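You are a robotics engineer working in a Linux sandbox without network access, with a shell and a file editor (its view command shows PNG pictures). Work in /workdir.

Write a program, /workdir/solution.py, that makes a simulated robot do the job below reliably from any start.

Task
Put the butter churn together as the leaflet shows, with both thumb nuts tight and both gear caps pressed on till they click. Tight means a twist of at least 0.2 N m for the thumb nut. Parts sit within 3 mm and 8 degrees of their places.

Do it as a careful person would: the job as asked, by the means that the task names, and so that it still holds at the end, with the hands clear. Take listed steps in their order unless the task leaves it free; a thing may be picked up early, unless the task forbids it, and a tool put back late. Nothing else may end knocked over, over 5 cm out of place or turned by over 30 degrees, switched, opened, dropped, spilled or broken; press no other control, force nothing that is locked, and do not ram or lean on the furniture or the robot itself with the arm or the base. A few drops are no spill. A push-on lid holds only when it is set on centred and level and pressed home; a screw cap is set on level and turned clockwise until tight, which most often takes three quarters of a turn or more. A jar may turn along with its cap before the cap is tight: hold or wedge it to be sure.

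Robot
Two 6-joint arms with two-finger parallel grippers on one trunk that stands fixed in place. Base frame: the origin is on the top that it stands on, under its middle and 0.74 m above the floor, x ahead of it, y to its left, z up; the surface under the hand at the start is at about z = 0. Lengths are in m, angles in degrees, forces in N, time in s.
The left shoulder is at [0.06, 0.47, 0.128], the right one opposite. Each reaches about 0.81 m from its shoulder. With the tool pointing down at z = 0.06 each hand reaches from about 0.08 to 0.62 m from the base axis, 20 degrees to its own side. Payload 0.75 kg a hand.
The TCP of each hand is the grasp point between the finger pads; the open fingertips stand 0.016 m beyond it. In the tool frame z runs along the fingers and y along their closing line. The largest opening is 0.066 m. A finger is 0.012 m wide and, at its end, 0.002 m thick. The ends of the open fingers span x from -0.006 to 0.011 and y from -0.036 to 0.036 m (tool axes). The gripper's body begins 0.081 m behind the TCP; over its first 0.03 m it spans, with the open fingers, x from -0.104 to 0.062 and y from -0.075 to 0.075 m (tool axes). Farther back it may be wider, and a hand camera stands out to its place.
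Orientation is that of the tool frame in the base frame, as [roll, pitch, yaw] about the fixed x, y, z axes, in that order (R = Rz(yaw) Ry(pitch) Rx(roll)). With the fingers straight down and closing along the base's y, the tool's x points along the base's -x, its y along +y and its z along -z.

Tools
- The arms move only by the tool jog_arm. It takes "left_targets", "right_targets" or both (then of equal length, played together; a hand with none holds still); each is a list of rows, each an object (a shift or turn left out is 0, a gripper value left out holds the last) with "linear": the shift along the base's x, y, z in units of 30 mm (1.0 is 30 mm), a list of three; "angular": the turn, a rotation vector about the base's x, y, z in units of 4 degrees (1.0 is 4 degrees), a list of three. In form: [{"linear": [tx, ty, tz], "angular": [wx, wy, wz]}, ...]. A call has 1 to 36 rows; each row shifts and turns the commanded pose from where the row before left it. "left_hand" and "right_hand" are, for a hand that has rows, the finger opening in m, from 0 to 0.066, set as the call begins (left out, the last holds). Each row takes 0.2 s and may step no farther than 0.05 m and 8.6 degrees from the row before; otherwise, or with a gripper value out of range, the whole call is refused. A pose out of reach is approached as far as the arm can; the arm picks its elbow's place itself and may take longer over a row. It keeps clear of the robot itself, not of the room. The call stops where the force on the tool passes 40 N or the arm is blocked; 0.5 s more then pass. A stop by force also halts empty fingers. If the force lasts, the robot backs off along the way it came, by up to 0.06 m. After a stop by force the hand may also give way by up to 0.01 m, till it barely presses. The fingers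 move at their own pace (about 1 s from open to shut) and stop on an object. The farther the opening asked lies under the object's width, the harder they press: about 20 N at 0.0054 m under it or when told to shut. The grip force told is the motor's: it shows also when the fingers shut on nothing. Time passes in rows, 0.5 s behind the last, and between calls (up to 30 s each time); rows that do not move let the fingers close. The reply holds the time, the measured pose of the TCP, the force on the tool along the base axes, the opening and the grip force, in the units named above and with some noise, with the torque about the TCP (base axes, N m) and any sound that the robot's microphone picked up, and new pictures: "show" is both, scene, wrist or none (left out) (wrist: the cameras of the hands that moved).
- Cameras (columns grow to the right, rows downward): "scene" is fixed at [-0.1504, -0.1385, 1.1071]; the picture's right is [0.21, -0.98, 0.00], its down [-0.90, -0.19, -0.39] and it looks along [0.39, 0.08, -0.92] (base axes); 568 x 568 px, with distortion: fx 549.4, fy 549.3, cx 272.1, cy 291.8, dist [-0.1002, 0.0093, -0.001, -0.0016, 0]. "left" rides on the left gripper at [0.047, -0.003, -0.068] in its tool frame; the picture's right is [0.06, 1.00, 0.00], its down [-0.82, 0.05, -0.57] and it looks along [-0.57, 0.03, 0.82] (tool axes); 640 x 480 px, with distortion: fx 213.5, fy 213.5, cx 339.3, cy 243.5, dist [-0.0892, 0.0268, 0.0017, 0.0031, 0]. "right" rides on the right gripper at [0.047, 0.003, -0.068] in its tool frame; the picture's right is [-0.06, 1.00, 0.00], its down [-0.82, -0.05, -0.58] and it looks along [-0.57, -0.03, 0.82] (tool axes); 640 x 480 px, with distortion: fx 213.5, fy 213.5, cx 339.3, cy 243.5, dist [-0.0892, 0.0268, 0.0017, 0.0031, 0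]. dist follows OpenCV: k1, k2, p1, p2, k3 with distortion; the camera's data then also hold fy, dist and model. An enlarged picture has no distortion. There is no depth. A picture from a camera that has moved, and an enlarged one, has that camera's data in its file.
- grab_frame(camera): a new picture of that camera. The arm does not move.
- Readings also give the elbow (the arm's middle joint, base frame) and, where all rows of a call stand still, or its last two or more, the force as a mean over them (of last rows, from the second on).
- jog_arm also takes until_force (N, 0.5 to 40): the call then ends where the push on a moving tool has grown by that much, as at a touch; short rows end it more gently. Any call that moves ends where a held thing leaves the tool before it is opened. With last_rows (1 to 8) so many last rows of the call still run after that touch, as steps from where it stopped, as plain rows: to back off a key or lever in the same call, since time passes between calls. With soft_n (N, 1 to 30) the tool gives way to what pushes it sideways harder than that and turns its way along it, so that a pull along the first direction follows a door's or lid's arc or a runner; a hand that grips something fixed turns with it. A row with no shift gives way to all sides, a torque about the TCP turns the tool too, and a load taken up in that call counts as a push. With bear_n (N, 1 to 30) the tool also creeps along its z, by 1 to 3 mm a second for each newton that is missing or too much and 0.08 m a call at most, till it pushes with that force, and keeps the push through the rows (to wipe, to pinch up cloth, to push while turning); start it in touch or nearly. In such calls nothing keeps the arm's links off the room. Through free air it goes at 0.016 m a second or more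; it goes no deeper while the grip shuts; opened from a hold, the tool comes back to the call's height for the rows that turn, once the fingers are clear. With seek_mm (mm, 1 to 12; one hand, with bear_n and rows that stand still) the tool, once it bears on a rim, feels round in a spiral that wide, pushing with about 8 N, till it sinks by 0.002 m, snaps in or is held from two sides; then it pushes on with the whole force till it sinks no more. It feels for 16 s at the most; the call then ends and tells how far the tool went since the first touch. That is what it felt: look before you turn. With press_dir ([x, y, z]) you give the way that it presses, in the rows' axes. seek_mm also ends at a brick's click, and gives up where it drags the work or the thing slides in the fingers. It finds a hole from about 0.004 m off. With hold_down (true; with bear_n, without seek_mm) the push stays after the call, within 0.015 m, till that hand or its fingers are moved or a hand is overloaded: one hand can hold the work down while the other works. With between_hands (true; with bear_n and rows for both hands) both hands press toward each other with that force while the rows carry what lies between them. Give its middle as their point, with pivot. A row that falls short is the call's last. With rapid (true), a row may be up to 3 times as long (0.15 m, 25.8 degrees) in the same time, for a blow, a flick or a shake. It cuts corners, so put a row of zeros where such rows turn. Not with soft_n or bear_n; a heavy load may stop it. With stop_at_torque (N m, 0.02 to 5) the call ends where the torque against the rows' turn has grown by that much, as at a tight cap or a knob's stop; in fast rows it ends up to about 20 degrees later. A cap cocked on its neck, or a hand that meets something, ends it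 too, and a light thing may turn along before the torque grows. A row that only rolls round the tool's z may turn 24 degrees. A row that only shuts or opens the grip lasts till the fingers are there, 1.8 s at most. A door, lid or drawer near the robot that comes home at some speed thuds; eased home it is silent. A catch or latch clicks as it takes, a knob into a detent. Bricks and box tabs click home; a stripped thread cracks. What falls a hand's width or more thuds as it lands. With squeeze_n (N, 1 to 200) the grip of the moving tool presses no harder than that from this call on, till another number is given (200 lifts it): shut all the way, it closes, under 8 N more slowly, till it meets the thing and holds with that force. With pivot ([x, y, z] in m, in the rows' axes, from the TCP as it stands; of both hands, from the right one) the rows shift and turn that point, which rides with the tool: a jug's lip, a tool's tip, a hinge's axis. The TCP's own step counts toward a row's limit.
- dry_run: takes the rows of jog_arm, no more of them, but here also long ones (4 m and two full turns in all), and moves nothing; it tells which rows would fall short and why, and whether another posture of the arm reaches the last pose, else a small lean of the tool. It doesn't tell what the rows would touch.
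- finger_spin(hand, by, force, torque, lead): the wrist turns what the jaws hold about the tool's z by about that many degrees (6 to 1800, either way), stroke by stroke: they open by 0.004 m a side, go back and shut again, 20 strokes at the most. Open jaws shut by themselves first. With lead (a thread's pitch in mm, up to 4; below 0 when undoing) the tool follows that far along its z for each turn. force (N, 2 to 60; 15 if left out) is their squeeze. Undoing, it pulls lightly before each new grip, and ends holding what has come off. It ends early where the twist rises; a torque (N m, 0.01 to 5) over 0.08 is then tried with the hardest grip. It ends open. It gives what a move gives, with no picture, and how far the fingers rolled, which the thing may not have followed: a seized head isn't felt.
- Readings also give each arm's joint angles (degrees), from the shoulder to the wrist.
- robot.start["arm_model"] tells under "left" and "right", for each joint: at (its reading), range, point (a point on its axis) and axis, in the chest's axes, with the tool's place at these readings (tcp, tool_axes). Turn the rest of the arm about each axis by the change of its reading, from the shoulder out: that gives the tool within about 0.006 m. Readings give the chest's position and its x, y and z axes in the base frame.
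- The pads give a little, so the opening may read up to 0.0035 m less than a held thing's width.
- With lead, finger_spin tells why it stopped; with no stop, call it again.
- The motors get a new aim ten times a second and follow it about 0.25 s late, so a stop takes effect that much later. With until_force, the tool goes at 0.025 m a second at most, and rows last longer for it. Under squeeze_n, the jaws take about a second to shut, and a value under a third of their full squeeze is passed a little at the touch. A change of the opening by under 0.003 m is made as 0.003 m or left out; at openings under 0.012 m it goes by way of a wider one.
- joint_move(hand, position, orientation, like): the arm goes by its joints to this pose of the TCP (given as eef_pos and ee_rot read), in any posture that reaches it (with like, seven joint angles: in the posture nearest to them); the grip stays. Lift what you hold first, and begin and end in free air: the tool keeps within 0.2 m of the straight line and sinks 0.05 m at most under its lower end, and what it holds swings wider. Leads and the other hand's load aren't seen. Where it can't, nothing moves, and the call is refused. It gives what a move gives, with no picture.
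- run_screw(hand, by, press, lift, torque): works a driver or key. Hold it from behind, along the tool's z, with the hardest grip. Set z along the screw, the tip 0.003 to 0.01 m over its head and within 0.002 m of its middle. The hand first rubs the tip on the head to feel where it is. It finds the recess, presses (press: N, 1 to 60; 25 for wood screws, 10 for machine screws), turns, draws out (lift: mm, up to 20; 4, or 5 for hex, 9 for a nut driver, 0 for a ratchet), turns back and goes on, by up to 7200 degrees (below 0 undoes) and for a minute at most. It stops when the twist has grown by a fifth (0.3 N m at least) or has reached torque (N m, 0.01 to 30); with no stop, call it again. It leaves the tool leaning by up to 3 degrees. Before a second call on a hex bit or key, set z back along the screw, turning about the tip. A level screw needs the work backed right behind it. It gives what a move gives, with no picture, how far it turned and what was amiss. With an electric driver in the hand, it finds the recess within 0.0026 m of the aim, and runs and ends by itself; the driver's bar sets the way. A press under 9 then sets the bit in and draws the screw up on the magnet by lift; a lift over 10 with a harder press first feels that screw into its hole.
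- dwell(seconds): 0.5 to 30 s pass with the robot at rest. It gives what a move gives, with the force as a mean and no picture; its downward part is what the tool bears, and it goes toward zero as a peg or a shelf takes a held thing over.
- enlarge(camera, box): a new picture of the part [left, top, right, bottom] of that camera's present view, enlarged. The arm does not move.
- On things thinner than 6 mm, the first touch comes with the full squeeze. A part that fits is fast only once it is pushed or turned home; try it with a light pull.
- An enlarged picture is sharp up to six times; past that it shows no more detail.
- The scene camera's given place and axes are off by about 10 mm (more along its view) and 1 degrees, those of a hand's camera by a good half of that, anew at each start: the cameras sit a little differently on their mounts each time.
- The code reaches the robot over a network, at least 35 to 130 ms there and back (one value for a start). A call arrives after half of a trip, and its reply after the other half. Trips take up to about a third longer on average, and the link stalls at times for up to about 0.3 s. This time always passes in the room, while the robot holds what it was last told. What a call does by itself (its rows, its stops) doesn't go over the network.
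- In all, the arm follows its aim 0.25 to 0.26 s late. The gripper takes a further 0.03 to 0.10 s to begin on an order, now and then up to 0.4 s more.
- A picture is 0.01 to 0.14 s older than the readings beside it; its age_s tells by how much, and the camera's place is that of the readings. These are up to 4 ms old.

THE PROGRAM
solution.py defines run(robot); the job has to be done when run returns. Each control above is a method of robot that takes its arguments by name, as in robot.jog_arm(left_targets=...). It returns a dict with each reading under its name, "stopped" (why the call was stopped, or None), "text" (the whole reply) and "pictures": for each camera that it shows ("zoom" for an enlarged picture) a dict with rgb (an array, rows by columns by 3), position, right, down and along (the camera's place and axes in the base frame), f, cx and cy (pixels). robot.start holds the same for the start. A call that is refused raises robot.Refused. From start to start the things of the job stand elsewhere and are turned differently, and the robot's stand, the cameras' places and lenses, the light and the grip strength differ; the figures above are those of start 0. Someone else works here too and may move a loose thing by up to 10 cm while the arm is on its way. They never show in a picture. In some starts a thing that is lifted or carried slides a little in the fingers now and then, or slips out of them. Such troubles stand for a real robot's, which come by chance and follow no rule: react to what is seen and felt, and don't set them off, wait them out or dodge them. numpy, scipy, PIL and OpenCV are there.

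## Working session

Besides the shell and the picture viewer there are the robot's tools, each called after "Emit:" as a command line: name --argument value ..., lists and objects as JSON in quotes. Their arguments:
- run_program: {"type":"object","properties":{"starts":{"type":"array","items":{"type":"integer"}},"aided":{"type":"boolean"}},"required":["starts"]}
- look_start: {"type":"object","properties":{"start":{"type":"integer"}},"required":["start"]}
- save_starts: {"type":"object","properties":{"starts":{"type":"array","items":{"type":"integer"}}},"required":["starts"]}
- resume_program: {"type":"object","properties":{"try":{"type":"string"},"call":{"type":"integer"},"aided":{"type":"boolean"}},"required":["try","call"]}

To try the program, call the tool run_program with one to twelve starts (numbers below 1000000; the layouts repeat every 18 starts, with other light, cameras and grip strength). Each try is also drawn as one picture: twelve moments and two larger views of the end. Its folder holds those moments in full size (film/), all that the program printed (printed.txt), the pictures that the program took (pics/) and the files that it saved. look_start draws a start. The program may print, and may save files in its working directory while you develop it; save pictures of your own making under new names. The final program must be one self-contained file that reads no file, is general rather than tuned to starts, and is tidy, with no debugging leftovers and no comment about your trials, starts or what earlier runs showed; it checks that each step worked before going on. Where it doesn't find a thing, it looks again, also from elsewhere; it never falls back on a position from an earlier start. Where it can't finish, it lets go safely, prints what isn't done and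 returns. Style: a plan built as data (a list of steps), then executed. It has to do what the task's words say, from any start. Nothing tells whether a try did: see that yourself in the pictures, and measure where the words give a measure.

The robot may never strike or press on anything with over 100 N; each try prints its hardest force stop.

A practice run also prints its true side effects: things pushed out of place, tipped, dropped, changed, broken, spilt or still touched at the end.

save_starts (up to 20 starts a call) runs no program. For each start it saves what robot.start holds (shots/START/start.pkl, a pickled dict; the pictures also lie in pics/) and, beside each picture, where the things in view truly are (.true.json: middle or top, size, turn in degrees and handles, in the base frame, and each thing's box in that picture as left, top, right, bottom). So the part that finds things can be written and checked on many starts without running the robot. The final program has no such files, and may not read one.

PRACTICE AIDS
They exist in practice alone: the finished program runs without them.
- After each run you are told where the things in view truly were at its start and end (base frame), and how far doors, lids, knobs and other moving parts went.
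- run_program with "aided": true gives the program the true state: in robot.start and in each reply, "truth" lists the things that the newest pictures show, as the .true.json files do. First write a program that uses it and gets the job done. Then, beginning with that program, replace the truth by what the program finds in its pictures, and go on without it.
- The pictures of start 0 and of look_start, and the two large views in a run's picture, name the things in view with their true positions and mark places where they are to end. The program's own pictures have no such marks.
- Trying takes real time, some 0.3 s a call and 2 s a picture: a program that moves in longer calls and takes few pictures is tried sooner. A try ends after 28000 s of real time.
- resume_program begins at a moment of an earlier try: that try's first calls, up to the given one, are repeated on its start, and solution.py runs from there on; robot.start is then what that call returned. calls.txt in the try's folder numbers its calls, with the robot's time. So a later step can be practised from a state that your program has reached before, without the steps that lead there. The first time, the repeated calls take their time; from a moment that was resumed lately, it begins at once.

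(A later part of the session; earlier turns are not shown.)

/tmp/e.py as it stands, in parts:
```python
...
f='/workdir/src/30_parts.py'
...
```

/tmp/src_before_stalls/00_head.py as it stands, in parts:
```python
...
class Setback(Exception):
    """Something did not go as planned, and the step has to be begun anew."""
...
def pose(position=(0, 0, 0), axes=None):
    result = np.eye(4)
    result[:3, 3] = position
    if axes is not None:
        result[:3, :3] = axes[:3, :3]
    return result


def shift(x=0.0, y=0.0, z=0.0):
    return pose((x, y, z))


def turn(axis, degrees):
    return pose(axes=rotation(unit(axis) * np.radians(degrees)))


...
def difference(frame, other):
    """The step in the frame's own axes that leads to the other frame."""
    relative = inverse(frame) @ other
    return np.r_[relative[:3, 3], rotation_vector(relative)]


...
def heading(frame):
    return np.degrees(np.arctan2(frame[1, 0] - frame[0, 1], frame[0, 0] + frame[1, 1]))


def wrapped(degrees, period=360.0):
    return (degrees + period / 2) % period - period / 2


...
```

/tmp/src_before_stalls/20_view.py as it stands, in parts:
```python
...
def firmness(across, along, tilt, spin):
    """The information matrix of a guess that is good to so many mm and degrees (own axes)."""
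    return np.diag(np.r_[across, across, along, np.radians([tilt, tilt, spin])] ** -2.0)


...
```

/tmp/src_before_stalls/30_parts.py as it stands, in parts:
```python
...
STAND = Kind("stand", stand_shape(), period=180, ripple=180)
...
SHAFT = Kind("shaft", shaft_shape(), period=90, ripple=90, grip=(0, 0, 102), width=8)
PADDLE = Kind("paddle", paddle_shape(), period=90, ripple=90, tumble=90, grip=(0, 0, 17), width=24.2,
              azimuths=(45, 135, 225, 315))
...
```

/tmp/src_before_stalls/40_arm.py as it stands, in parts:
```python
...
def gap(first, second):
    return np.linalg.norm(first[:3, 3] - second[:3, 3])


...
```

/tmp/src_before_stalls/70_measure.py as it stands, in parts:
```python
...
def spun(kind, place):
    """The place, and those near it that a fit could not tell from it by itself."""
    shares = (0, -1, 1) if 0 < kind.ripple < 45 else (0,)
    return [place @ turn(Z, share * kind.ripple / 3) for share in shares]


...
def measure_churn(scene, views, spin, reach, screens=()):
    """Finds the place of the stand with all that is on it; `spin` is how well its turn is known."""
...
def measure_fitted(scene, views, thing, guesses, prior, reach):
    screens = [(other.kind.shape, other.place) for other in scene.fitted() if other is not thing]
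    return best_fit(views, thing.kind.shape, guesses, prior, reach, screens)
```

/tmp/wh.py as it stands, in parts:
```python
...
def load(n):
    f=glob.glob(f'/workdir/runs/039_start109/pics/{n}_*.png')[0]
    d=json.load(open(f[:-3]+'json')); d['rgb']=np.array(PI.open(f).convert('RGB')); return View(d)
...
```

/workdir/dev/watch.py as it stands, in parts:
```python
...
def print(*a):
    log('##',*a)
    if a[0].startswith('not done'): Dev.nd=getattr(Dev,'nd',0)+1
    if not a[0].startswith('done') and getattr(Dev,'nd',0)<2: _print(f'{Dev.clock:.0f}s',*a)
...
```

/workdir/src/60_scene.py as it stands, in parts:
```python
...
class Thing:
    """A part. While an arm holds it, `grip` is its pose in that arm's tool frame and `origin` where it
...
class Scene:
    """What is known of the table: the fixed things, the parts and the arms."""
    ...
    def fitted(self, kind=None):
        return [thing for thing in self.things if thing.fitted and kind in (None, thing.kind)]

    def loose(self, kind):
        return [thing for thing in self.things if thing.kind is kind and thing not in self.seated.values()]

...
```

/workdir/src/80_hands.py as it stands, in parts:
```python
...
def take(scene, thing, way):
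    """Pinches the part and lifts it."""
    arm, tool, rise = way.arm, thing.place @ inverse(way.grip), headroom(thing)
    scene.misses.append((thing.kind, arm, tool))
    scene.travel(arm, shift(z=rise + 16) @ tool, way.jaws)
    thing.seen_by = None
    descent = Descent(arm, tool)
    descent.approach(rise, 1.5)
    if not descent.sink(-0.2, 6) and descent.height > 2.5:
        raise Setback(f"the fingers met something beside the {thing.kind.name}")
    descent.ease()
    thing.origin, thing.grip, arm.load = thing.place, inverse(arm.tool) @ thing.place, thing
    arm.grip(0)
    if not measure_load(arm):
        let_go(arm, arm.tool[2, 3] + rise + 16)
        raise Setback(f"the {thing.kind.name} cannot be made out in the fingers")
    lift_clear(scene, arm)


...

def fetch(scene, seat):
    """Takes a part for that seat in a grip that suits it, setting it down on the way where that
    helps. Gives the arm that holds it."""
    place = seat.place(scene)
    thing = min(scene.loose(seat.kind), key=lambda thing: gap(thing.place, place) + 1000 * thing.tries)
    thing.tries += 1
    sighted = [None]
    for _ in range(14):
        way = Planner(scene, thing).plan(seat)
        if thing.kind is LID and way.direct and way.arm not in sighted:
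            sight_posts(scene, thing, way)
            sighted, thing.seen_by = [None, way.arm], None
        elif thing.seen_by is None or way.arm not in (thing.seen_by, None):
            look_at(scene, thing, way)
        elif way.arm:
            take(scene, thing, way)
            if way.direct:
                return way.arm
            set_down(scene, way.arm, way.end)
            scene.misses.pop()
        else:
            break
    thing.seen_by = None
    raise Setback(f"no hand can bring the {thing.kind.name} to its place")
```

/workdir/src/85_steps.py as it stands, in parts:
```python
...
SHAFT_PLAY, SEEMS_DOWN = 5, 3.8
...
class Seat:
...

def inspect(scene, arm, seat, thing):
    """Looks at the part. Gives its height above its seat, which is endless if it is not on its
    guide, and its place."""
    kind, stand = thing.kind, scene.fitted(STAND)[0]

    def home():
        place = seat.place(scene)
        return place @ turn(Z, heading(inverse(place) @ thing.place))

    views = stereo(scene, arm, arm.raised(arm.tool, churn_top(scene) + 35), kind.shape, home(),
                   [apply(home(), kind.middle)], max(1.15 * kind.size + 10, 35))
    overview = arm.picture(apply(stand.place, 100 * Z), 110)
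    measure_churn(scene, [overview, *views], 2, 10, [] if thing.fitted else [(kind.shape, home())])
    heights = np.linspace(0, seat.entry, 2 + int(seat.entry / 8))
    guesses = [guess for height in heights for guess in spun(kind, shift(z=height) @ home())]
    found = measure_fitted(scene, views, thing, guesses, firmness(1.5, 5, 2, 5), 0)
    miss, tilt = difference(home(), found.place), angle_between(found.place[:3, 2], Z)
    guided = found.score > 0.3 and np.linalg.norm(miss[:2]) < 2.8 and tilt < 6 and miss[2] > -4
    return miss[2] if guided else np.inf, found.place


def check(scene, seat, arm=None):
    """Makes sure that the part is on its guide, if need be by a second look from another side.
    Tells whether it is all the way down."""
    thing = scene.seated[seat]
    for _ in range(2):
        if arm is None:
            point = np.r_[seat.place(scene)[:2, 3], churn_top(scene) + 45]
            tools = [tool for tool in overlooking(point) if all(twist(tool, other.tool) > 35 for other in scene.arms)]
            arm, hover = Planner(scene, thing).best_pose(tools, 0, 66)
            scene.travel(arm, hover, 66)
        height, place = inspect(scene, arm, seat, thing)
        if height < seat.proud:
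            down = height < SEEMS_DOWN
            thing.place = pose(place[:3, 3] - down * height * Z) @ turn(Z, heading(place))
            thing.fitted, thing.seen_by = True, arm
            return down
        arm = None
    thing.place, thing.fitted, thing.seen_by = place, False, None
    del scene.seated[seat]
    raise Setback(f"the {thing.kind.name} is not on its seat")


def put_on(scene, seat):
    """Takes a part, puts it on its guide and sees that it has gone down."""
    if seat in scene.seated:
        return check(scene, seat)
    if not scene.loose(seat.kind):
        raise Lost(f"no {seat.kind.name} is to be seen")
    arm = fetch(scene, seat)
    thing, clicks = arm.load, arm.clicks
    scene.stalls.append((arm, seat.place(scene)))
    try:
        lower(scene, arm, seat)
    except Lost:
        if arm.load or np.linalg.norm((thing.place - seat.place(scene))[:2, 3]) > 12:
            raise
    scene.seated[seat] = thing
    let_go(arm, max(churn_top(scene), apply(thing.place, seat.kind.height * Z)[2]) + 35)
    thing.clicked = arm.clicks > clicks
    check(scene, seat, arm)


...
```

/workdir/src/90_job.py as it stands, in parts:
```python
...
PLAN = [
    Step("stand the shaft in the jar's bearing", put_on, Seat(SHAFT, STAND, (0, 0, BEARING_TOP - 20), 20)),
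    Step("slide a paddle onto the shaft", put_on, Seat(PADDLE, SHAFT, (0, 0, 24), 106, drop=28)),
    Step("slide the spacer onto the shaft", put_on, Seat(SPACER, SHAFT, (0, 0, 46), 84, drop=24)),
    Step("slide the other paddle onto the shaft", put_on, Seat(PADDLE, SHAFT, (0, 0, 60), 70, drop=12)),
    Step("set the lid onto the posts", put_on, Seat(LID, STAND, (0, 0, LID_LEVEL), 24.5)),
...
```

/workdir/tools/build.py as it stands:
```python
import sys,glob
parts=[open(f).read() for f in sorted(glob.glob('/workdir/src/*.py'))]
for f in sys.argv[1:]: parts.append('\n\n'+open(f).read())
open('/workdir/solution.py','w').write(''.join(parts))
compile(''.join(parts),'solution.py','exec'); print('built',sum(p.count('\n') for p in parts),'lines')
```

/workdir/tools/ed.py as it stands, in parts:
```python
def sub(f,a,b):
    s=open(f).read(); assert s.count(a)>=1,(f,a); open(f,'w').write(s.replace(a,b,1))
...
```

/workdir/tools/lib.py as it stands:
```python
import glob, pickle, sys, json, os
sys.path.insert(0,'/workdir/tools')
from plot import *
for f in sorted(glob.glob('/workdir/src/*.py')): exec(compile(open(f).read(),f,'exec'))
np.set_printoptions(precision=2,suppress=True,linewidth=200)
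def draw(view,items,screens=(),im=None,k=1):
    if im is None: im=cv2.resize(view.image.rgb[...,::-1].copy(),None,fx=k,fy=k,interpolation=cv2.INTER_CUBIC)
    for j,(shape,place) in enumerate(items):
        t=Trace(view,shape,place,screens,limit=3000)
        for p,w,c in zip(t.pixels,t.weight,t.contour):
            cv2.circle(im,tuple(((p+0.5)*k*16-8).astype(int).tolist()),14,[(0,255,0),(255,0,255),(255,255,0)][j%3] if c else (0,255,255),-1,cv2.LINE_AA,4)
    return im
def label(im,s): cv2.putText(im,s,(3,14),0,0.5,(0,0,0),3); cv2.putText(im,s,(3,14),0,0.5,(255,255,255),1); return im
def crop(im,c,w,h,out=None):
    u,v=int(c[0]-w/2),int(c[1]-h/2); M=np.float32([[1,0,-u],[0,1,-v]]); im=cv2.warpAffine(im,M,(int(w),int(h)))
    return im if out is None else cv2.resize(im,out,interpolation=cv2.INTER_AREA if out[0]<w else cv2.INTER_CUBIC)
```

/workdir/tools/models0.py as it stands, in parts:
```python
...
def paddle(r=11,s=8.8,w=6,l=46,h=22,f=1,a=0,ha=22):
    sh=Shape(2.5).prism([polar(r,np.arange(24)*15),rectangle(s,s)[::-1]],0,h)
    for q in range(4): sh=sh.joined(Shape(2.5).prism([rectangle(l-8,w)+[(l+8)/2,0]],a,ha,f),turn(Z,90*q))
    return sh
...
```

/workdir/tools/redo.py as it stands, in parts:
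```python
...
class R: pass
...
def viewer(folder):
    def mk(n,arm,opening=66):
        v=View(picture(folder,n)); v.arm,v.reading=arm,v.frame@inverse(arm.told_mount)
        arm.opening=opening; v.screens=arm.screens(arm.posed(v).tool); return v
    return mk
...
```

View /tmp/m.png

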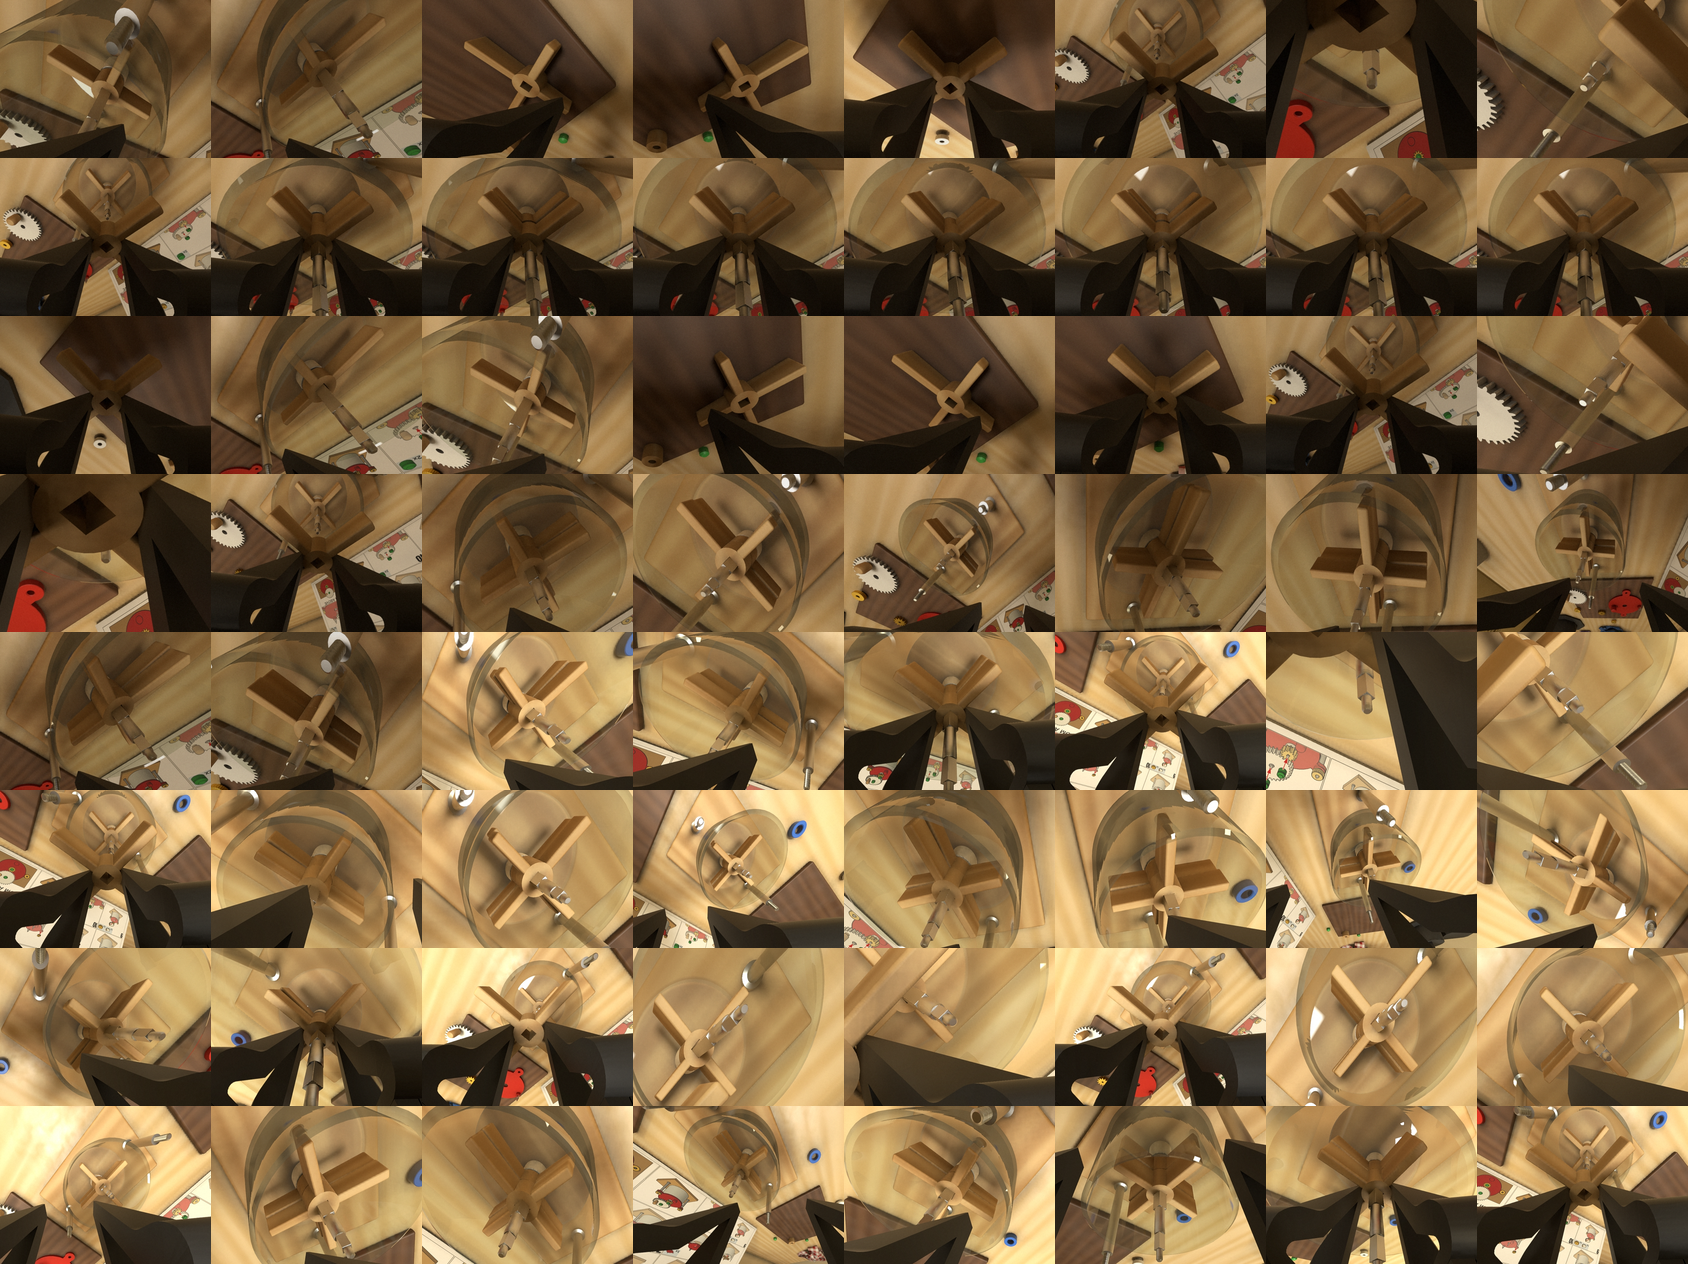

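```bash
cd /workdir && grep -n 'INSPECT paddle height 21' runs/0[23]*/log.txt | cut -c1-200; sed -n 45,62p runs/030_start23/log.txt | cut -c1-220; python3 - <<'E'
exec(open('/workdir/tools/ed.py').read())
sub('src/85_steps.py','''    heights = np.linspace(0, seat.entry, 2 + int(seat.entry / 8))
    guesses = [guess for height in heights for guess in spun(kind, shift(z=height) @ home())]
    found = measure_fitted(scene, views, thing, guesses, firmness(1.5, 5, 2, 5), 0)
    miss, tilt''','''    found = measure_on_guide(scene, views, thing, home(), seat.entry)
    miss, tilt''')
sub('src/85_steps.py','''def inspect(scene, arm, seat, thing):
''','''def measure_on_guide(scene, views, thing, home, length):
    """Fits the part at any height on its guide. A paddle may have turned on its way down, so one
    that does not fit well is tried all round."""
    heights, fits = np.linspace(0, length, 2 + int(length / 8)), []
    for spin in sorted(range(-42, 43, 6), key=abs) if thing.kind is PADDLE else [0]:
        guesses = [guess for height in heights for guess in spun(thing.kind, shift(z=height) @ home @ turn(Z, spin))]
        fits.append(measure_fitted(scene, views, thing, guesses, firmness(1.5, 5, 2, 5), 0))
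        if fits[-1].score > 0.42:
            break
    return max(fits, key=merit)


def follow_paddle(scene, paddle):
    """A paddle turns the shaft along with it, but for the play between the two."""
    shaft = scene.fitted(SHAFT)[0]
    askew = wrapped(heading(paddle.place) - heading(shaft.place), 90)
    shaft.place = shaft.place @ turn(Z, askew - np.clip(askew, -SHAFT_PLAY, SHAFT_PLAY))


def inspect(scene, arm, seat, thing):
''')
sub('src/85_steps.py','''            thing.fitted, thing.seen_by = True, arm
            return down
''','''            thing.fitted, thing.seen_by = True, arm
            if thing.kind is PADDLE:
                follow_paddle(scene, thing)
            return down
''')
sub('src/85_steps.py','''        if arm.load or np.linalg.norm((thing.place - seat.place(scene))[:2, 3]) > 12:
''','''        if arm.load or not in_line(thing, seat.place(scene)):
''')
sub('src/80_hands.py','''def fetch(scene, seat):
    """Takes a part for that seat in a grip that suits it, setting it down on the way where that
    helps. Gives the arm that holds it."""
    place = seat.place(scene)
    thing = min(scene.loose(seat.kind), key=lambda thing: gap(thing.place, place) + 1000 * thing.tries)
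''','''def in_line(thing, place):
    """Whether the part is on the plumb line through that place."""
    return np.linalg.norm((thing.place - place)[:2, 3]) < 12


def fetch(scene, seat):
    """Takes a part for that seat in a grip that suits it, setting it down on the way where that
    helps. Gives the arm that holds it. A part that is in the seat's way comes first; if it turns out
    to be on the seat, and out of the fingers' reach, it is left there."""
    place = seat.place(scene)
    thing = min(scene.loose(seat.kind), key=lambda one: (not in_line(one, place), one.tries, gap(one.place, place)))
''')
sub('src/80_hands.py','''    thing.seen_by = None
    raise Setback(f"no hand can bring''','''    thing.seen_by = None
    if gap(thing.place, place) < seat.proud:
        scene.seated[seat] = thing
    raise Setback(f"no hand can bring''')
E
grep -n '.\{121,\}' src/*.py; sed -n 50,115p src/00_head.py; cat tools/mock.py | head -60
```

```text
runs/030_start23/log.txt:75:[281 301s]   INSPECT paddle height 21.6 miss [-0.2 -0.1 21.6] TRUE [294.   3.  83.] foot 72 yaw -100 tilt 0 TRUE [294.   3.  72.] foot 0 yaw -90 tilt 0
[140 181s]   fit churn churn s=0.51 n=883 d= [-1.5  1.3  0.7 -0.3 -0.1 -0. ] at [300.7   1.5   3.6] yaw -90 tilt 0.3
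[140 181s]   fit fitted shaft s=0.53 n=514 d= [-0.1 -0.2  0.2 -0.3  0.3  0.6] at [300.6   1.6  30.8] yaw 7 tilt 0.6
[142 183s]   load paddle s=0.65 n=111 d= [-0.5 -0.4 -0.1 -0.6  1.   0. ] mid [305.3   0.6 190.4] yaw 97 tilt 1 open 25.2 grip 32.5 TRUE [298.  -2. 187.] foot 175 yaw 96 tilt 1 [ddle:0.65] 0.1s
[147 187s]   approach 110.0 in 5: off [ -0.  -0. 112.] F [-0.9  1.5 -0.5] rot [ 0.1 -0.  -0.2] open 25.2
[153 192s]   sink 102.0 True in 6: off [ -0.2  -0.3 100.5] F [ 2.1 -5.4  1.1] rot [0.3 0.2 0. ] open 25.2 behind 0.0
[184 216s]   sink 14.0 True in 31: off [-0.3 -1.7 13.7] F [ 1.1 -5.6  5.5] rot [-0.3 -0.1  0. ] open 25.0 behind 6.2
[185 216s]   square? shaft 6.4 load 6.4
[189 220s]   SQUARE load yaw 0.0 F [-0.3 -4.1 -1.1]
[196 227s]   fit churn churn s=0.45 n=1166 d= [-3.9 -0.8 -0.6 -0.1 -0.1  0. ] at [299.9   5.4   3. ] yaw -90 tilt 0.1
[196 227s]   fit fitted paddle s=0.24 n=300 d= [-1.7 -0.3  1.9 -2.5  1.6 -5.4] at [300.4   4.6  56.1] yaw 85 tilt 3.0
[196 227s]   INSPECT paddle height inf miss [ 0.3 -1.7  1.9] TRUE [294.   3.  61.] foot 50 yaw 82 tilt 0 TRUE [294.   3.  72.] foot 0 yaw -90 tilt 0
[196 227s] ## setback (slide a paddle onto the shaft): the paddle is not on its seat
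[196 227s] STEP 1 slide a paddle onto the shaft
[201 227s]   WAY paddle [223. 327.  25.] left cost 13.3 jaws 40 pick az -39 slant 9 slack 16 | end az -45 slant 10 slack 23 at [300.   6.  68.] 0.3s
[208 238s]   loose paddle s=0.60 n=290 d= [ 9.  -7.8 -2.8  0.2 -1.5 -0.5] mid [232.1 320.4  20.5] yaw 6 tilt 1  TRUE [222. 325.  23.] foot 12 yaw -84 tilt 0 [ddle:0.60] 2.2s
[213 238s]   WAY paddle [232. 320.  20.] left cost 13.0 jaws 40 pick az -39 slant 10 slack 18 | end az -45 slant 10 slack 23 at [300.   6.  68.] 0.3s
[218 245s]   approach 13.3 in 4: off [ 0.5 -0.2 13.9] F [ 0.2 -0.6  1. ] rot [ 0.1  0.2 -0.1] open 39.8
[221 247s]   sink -0.2 True in 3: off [ 1.6  0.2 -1.1] F [0.4 0.5 1.3] rot [ 0.2 -0.1  0.5] open 39.8 behind 0.0

def rotation(vector):
    """The rotation matrix of a rotation vector in radians."""
    return cv2.Rodrigues(np.asarray(vector, float))[0]


def rotation_vector(matrix):
    return Rotation.from_matrix(matrix[:3, :3]).as_rotvec()


def pose(position=(0, 0, 0), axes=None):
    result = np.eye(4)
    result[:3, 3] = position
    if axes is not None:
        result[:3, :3] = axes[:3, :3]
    return result


def shift(x=0.0, y=0.0, z=0.0):
    return pose((x, y, z))


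def turn(axis, degrees):
    return pose(axes=rotation(unit(axis) * np.radians(degrees)))


def inverse(frame):
    return np.linalg.inv(frame)


def apply(frame, points):
    return np.asarray(points, float) @ frame[:3, :3].T + frame[:3, 3]


def moved(frame, step):
    """The frame after a step (shift, rotation vector) in its own axes."""
    return frame @ pose(step[:3], rotation(step[3:]))


def difference(frame, other):
    """The step in the frame's own axes that leads to the other frame."""
    relative = inverse(frame) @ other
    return np.r_[relative[:3, 3], rotation_vector(relative)]


def angle_between(a, b):
    return np.degrees(np.arccos(np.clip(unit(a) @ unit(b), -1, 1)))


def swing(a, b):
    """The smallest turn that takes direction a to direction b."""
    axis = np.cross(a, b)
    return turn(axis if np.linalg.norm(axis) > 1e-9 else X, angle_between(a, b))


def heading(frame):
    return np.degrees(np.arctan2(frame[1, 0] - frame[0, 1], frame[0, 0] + frame[1, 1]))


def wrapped(degrees, period=360.0):
    return (degrees + period / 2) % period - period / 2


def polar(radius, degrees):
    angle = np.radians(degrees)
    return np.stack(np.broadcast_arrays(radius * np.cos(angle), radius * np.sin(angle)), -1)
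# runs the whole program on a kinematic robot with perfect sight, to catch exceptions
exec(open('/workdir/tools/plans.py').read().split("if __name__")[0])
Ro=Rotation
class Fake:
    class Refused(Exception): pass
    def __init__(s,start):
        s.start=start; s.st=dict(start); s.mount={n:np.linalg.inv(s.T(n))@s.C(start['pictures'][n]) for n in ('left','right')}; s.spun=0
    def T(s,n): T=np.eye(4); T[:3,3]=s.st[n+'_eef_pos']; T[:3,:3]=Ro.from_euler('xyz',s.st[n+'_ee_rot'],degrees=True).as_matrix(); return T
    def C(s,p): T=np.eye(4); T[:3,3]=p['position']; T[:3,:3]=np.c_[p['right'],p['down'],p['along']]; return T
    def rep(s,**k): return {**s.st,'text':'','stopped':None,'pictures':{},**k}
    def jog_arm(s,**k):
        for n,arm in zip(('left','right'),SC.arms):
            T=s.T(n)
            for r in k.get(n+'_targets',[]):
                assert np.linalg.norm(r['linear'])*30<=50,r
                assert np.linalg.norm(r['angular'])*4<=8.6 or abs(unit(r['angular'])@T[:3,2])>.999 and np.linalg.norm(r['angular'])<=6,r
                T[:3,3]+=np.array(r['linear'])*.03; T[:3,:3]=Ro.from_rotvec(np.radians(r['angular'])*4).as_matrix()@T[:3,:3]; s.st['clock']+=.2
            s.st[n+'_eef_pos']=list(T[:3,3]); s.st[n+'_ee_rot']=list(Ro.from_matrix(T[:3,:3]).as_euler('xyz',degrees=True))
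            if n+'_hand' in k: s.st[n+'_opening']=k[n+'_hand'] or (arm.load.kind.width/1e3 if arm.load else .026)
            s.spun+='stop_at_torque' in k; s.st[n+'_wrist_torque']=[0,0,.4*(s.spun>6)]
        s.st['clock']+=.6
        return s.rep(stopped='the torque grew' if 'stop_at_torque' in k and s.spun%7>3 else None)
    def grab_frame(s,camera,**k):
        C=s.T(camera)@s.mount[camera]; p={**s.start['pictures'][camera],'position':C[:3,3],'right':C[:3,0],'down':C[:3,1],'along':C[:3,2]}
        return s.rep(pictures={camera:p,'zoom':p})
    enlarge=grab_frame
    def dry_run(s,**k): return s.rep(text='every row is in reach')
def best_fit(views,shape,guesses,*a,**k): return Fit(guesses[0],.7,100,None)
def find_pose(views,kind,guesses,*a): return Fit(guesses[0],.7,100,None)
def find_stand(*a): pass
def survey(scene,wanted): pass
for s in map(int,sys.argv[1:]):
    SC=layout(s); r=Proxy(Fake(SC.robot.start)); SC.robot=r
    for a in SC.arms: a.robot=r
    _S=Scene; Scene=lambda robot:SC; run(r); Scene=_S
```

```bash
cd /workdir && cat > /tmp/r114c.py <<'E'
exec(open('/workdir/tools/redo.py').read())
import time
DEG=np.array([1,1,1,57.3,57.3,57.3])
r=R(); r.start=pickle.load(open('/workdir/shots/114/start.pkl','rb')); scene=Scene(r); mk=viewer('/workdir/runs/042_start114')
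c=pickle.load(open('/tmp/c114.pkl','rb'))
for a,x in zip(scene.arms,c): a.mount,a.offsets,a.flange=x
L,Rr=scene.arms
stand=Thing(STAND,c[2],fitted=True); scene.things=[stand]
SH,PA=PLAN[0].seat,PLAN[1].seat
def feed(ns,opening):
    global stereo
    vs=[mk(n,L,opening) for n in ns]
    stereo=lambda *a: vs[:2][::-1]; L.picture=lambda *a: vs[2]
measure_churn(scene,[mk(n,L,8) for n in (75,72)],2,15)
sh=Thing(SHAFT,SH.place(scene)); scene.things.append(sh); scene.seated[SH]=sh
feed((125,128,129),16); print(check(scene,SH,L),heading(sh.place))
_m=measure_on_guide
def measure_on_guide(*a):
    t=time.process_time(); f=_m(*a); print('   fit',round(f.score,2),int(f.count),difference(a[3],f.place)*DEG,'%.1fs'%(time.process_time()-t)); return f
for name,ns,op in (('absent',(125,128,129),16),('first',(218,220,221),32),('second look',(224,226,228),66)):
  for off in (0,20,-33):
    sh.place=pose(sh.place[:3,3])@turn(Z,heading(stand.place)+off)
    pa=Thing(PADDLE,PA.place(scene)); scene.things=[stand,sh,pa]; scene.seated[PA]=pa
    feed(ns,op); h,pl=inspect(scene,L,PA,pa); print(name,off,h,round(wrapped(heading(pl)-heading(stand.place),90),1))
    if h<5: print('      check',check(scene,PA,L),'shaft',round(wrapped(heading(sh.place)-heading(stand.place),90),1))
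E
time python3 /tmp/r114c.py
```

```text
Traceback (most recent call last):
  File "/tmp/r114c.py", line 16, in <module>
    feed((125,128,129),16); print(check(scene,SH,L),heading(sh.place))
                                  ~~~~~^^^^^^^^^^^^
  File "/workdir/src/85_steps.py", line 168, in check
    height, place = inspect(scene, arm, seat, thing)
                    ~~~~~~~^^^^^^^^^^^^^^^^^^^^^^^^^
  File "/workdir/src/85_steps.py", line 148, in inspect
    views = stereo(scene, arm, arm.raised(arm.tool, churn_top(scene) + 35), kind.shape, home(),
  File "/workdir/src/70_measure.py", line 84, in stereo
    scene.travel(arm, tool)
    ~~~~~~~~~~~~^^^^^^^^^^^
  File "/workdir/src/60_scene.py", line 156, in travel
    self.park(self.arms[arm is self.arms[0]])
    ~~~~~~~~~^^^^^^^^^^^^^^^^^^^^^^^^^^^^^^^^
  File "/workdir/src/60_scene.py", line 172, in park
    self.move(arm, goal, 66)
    ~~~~~~~~~^^^^^^^^^^^^^^^
  File "/workdir/src/60_scene.py", line 164, in move
    arm.follow(readings or [arm.reading], jaws)
    ~~~~~~~~~~^^^^^^^^^^^^^^^^^^^^^^^^^^^^^^^^^
  File "/workdir/src/40_arm.py", line 166, in follow
    self.play([change(*pair) for pair in zip([self.reading] + readings, readings)], jaws)
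    ~~~~~~~~~^^^^^^^^^^^^^^^^^^^^^^^^^^^^^^^^^^^^^^^^^^^^^^^^^^^^^^^^^^^^^^^^^^^^^^^^^^^^
  File "/workdir/src/40_arm.py", line 148, in play
    reply = self.note(self.robot.jog_arm(**{f"{self.name}_targets": as_rows(batch)}, **options))
                      ^^^^^^^^^^^^^^^^^^
AttributeError: 'R' object has no attribute 'jog_arm'

real	0m1.632s
user	0m1.545s
sys	0m0.167s
```

```bash
cd /workdir && time python3 tools/mock.py 1 2>&1 | grep '##\|Error\|Traceback' | tail -22 | cut -c1-150
```

```text
real	0m57.942s
user	0m59.406s
sys	0m0.122s
```

```bash
cd /workdir && sed -i 's/^    global stereo$//; s/    stereo=lambda/    lib.stereo=lambda/; s/^import time$/import time, lib/' /tmp/r114c.py && sed -i 's/^for name,ns,op in/lib.measure_on_guide=measure_on_guide\nfor name,ns,op in/' /tmp/r114c.py && (python3 tools/mock.py 1 > /tmp/mock.txt 2>&1 &) ; time python3 /tmp/r114c.py; sleep 5; tail -25 /tmp/mock.txt | cut -c1-150
```

```text
True -97.18663909101664
   fit 0.18 251 [ 0.71  2.24 97.96 -0.52 -1.88 -5.97] 8.9s
absent 0 inf -6.0
   fit 0.17 241 [  0.79   0.61 105.98   0.2    0.34 -40.86] 8.8s
absent 20 inf -20.9
   fit 0.17 251 [-0.97  2.12 98.1   0.61 -1.37 26.9 ] 8.9s
absent -33 inf -6.1
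   fit 0.46 298 [ 0.34  0.24  0.28  0.65 -0.36 -9.01] 1.2s
first 0 0.28267440438120417 -9.0
   fit 0.46 298 [ 0.36  0.2   0.26  0.64 -0.37 -8.97] 1.2s
      check True shaft -4.0
   fit 0.45 291 [  0.48   0.37   0.4    0.55  -0.47 -29.16] 5.0s
first 20 0.3955525834367606 -9.2
   fit 0.46 291 [  0.48   0.32   0.46   0.56  -0.48 -29.13] 5.0s
      check True shaft -4.1
   fit 0.45 294 [-0.12  0.69  0.54  0.69 -0.19 23.64] 4.4s
first -33 0.537469717733714 -9.4
   fit 0.45 294 [-0.13  0.67  0.55  0.69 -0.19 23.66] 4.3s
      check True shaft -14.3
   fit 0.52 314 [ 0.87 -0.56 -0.61 -0.95 -0.98 -9.2 ] 1.3s
second look 0 -0.6081607653756222 -9.2
   fit 0.52 314 [ 0.89 -0.59 -0.61 -0.95 -0.98 -9.19] 1.3s
      check True shaft -4.2
   fit 0.52 314 [  0.67  -0.65  -0.44  -1.12  -0.8  -29.23] 4.8s
second look 20 -0.442368946947461 -9.2
   fit 0.52 318 [  0.15   0.79   0.37  -1.14  -0.81 -30.02] 4.8s
      check True shaft -5.0
   fit 0.51 324 [-0.08  1.13  0.34 -0.65 -1.24 22.96] 4.2s
second look -33 0.3403435437129616 -10.0
   fit 0.51 325 [-0.67  1.08  0.35 -0.65 -1.23 22.8 ] 4.1s
      check True shaft -15.2
[1114 1294s]   sink -5.0 True in 4: off [-0.  -0.  -5.5] F [-0.1 -0.1 -0.1] rot [0. 0. 0.] open 26.0 behind 0.0
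setback (press the shaft's cap home): the fingertips did not meet the gear cap
[1116 1296s] STEP 13 press the shaft's cap home
[1123 1312s]   INSPECT gear cap height 0.0 miss [0. 0. 0.]  
[1128 1316s]   approach 4.0 in 4: off [0.  0.4 5.2] F [0.  0.9 0. ] rot [-0. -0. -0.] open 26.0
[1132 1320s]   sink -5.0 True in 4: off [ 0.   0.  -5.5] F [0.  0.9 0. ] rot [ 0. -0. -0.] open 26.0 behind 0.0
setback (press the shaft's cap home): the fingertips did not meet the gear cap
[1134 1322s] STEP 13 press the shaft's cap home
[1141 1336s]   INSPECT gear cap height 0.0 miss [0. 0. 0.]  
[1146 1340s]   approach 4.0 in 4: off [-0.  -0.   5.2] F [-0.1 -0.1 -0.1] rot [-0. -0.  0.] open 26.0
[1150 1343s]   sink -5.0 True in 4: off [-0.  -0.  -5.5] F [-0.1 -0.1 -0.1] rot [-0. -0.  0.] open 26.0 behind 0.0
setback (press the shaft's cap home): the fingertips did not meet the gear cap
[1152 1346s] STEP 13 press the shaft's cap home
[1159 1361s]   INSPECT gear cap height 0.0 miss [0. 0. 0.]  
[1164 1366s]   approach 4.0 in 4: off [0.  0.4 5.2] F [0.  0.9 0. ] rot [-0. -0. -0.] open 26.0
[1168 1369s]   sink -5.0 True in 4: off [ 0.   0.  -5.5] F [0.  0.9 0. ] rot [ 0. -0. -0.] open 26.0 behind 0.0
setback (press the shaft's cap home): the fingertips did not meet the gear cap
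[1170 1372s] STEP 13 press the shaft's cap home
[1177 1385s]   INSPECT gear cap height 0.0 miss [0. 0. 0.]  
[1182 1390s]   approach 4.0 in 4: off [-0.1 -0.1  5.2] F [-0.1 -0.1 -0.1] rot [-0. -0.  0.] open 26.0
[1186 1393s]   sink -5.0 True in 4: off [-0.  -0.  -5.5] F [-0.1 -0.1 -0.1] rot [-0. -0.  0.] open 26.0 behind 0.0
setback (press the shaft's cap home): the fingertips did not meet the gear cap
not done: press the shaft's cap home
not done: set the other gear cap onto the axle
not done: press the axle's cap home
real	1m33.488s
user	1m31.928s
sys	0m0.111s
```

```bash
cd /workdir && python3 tools/build.py && cp solution.py keep/v3.py && md5sum solution.py && diff keep/v2.py solution.py
```

```text
built 2515 lines
b2908ea8eb85bb51a49ad276ce8a0569  solution.py
2101a2102,2106
> def in_line(thing, place):
>     """Whether the part is on the plumb line through that place."""
>     return np.linalg.norm((thing.place - place)[:2, 3]) < 12
> 
> 
2104c2109,2110
<     helps. Gives the arm that holds it."""
---
>     helps. Gives the arm that holds it. A part that is in the seat's way comes first; if it turns out
>     to be on the seat, and out of the fingers' reach, it is left there."""
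2106c2112
<     thing = min(scene.loose(seat.kind), key=lambda thing: gap(thing.place, place) + 1000 * thing.tries)
---
>     thing = min(scene.loose(seat.kind), key=lambda one: (not in_line(one, place), one.tries, gap(one.place, place)))
2124a2131,2132
>     if gap(thing.place, place) < seat.proud:
>         scene.seated[seat] = thing
2244a2253,2271
> def measure_on_guide(scene, views, thing, home, length):
>     """Fits the part at any height on its guide. A paddle may have turned on its way down, so one
>     that does not fit well is tried all round."""
>     heights, fits = np.linspace(0, length, 2 + int(length / 8)), []
>     for spin in sorted(range(-42, 43, 6), key=abs) if thing.kind is PADDLE else [0]:
>         guesses = [guess for height in heights for guess in spun(thing.kind, shift(z=height) @ home @ turn(Z, spin))]
>         fits.append(measure_fitted(scene, views, thing, guesses, firmness(1.5, 5, 2, 5), 0))
>         if fits[-1].score > 0.42:
>             break
>     return max(fits, key=merit)
> 
> 
> def follow_paddle(scene, paddle):
>     """A paddle turns the shaft along with it, but for the play between the two."""
>     shaft = scene.fitted(SHAFT)[0]
>     askew = wrapped(heading(paddle.place) - heading(shaft.place), 90)
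>     shaft.place = shaft.place @ turn(Z, askew - np.clip(askew, -SHAFT_PLAY, SHAFT_PLAY))
> 
> 
2258,2260c2285
<     heights = np.linspace(0, seat.entry, 2 + int(seat.entry / 8))
<     guesses = [guess for height in heights for guess in spun(kind, shift(z=height) @ home())]
<     found = measure_fitted(scene, views, thing, guesses, firmness(1.5, 5, 2, 5), 0)
---
>     found = measure_on_guide(scene, views, thing, home(), seat.entry)
2280a2306,2307
>             if thing.kind is PADDLE:
>                 follow_paddle(scene, thing)
2300c2327
<         if arm.load or np.linalg.norm((thing.place - seat.place(scene))[:2, 3]) > 12:
---
>         if arm.load or not in_line(thing, seat.place(scene)):
```

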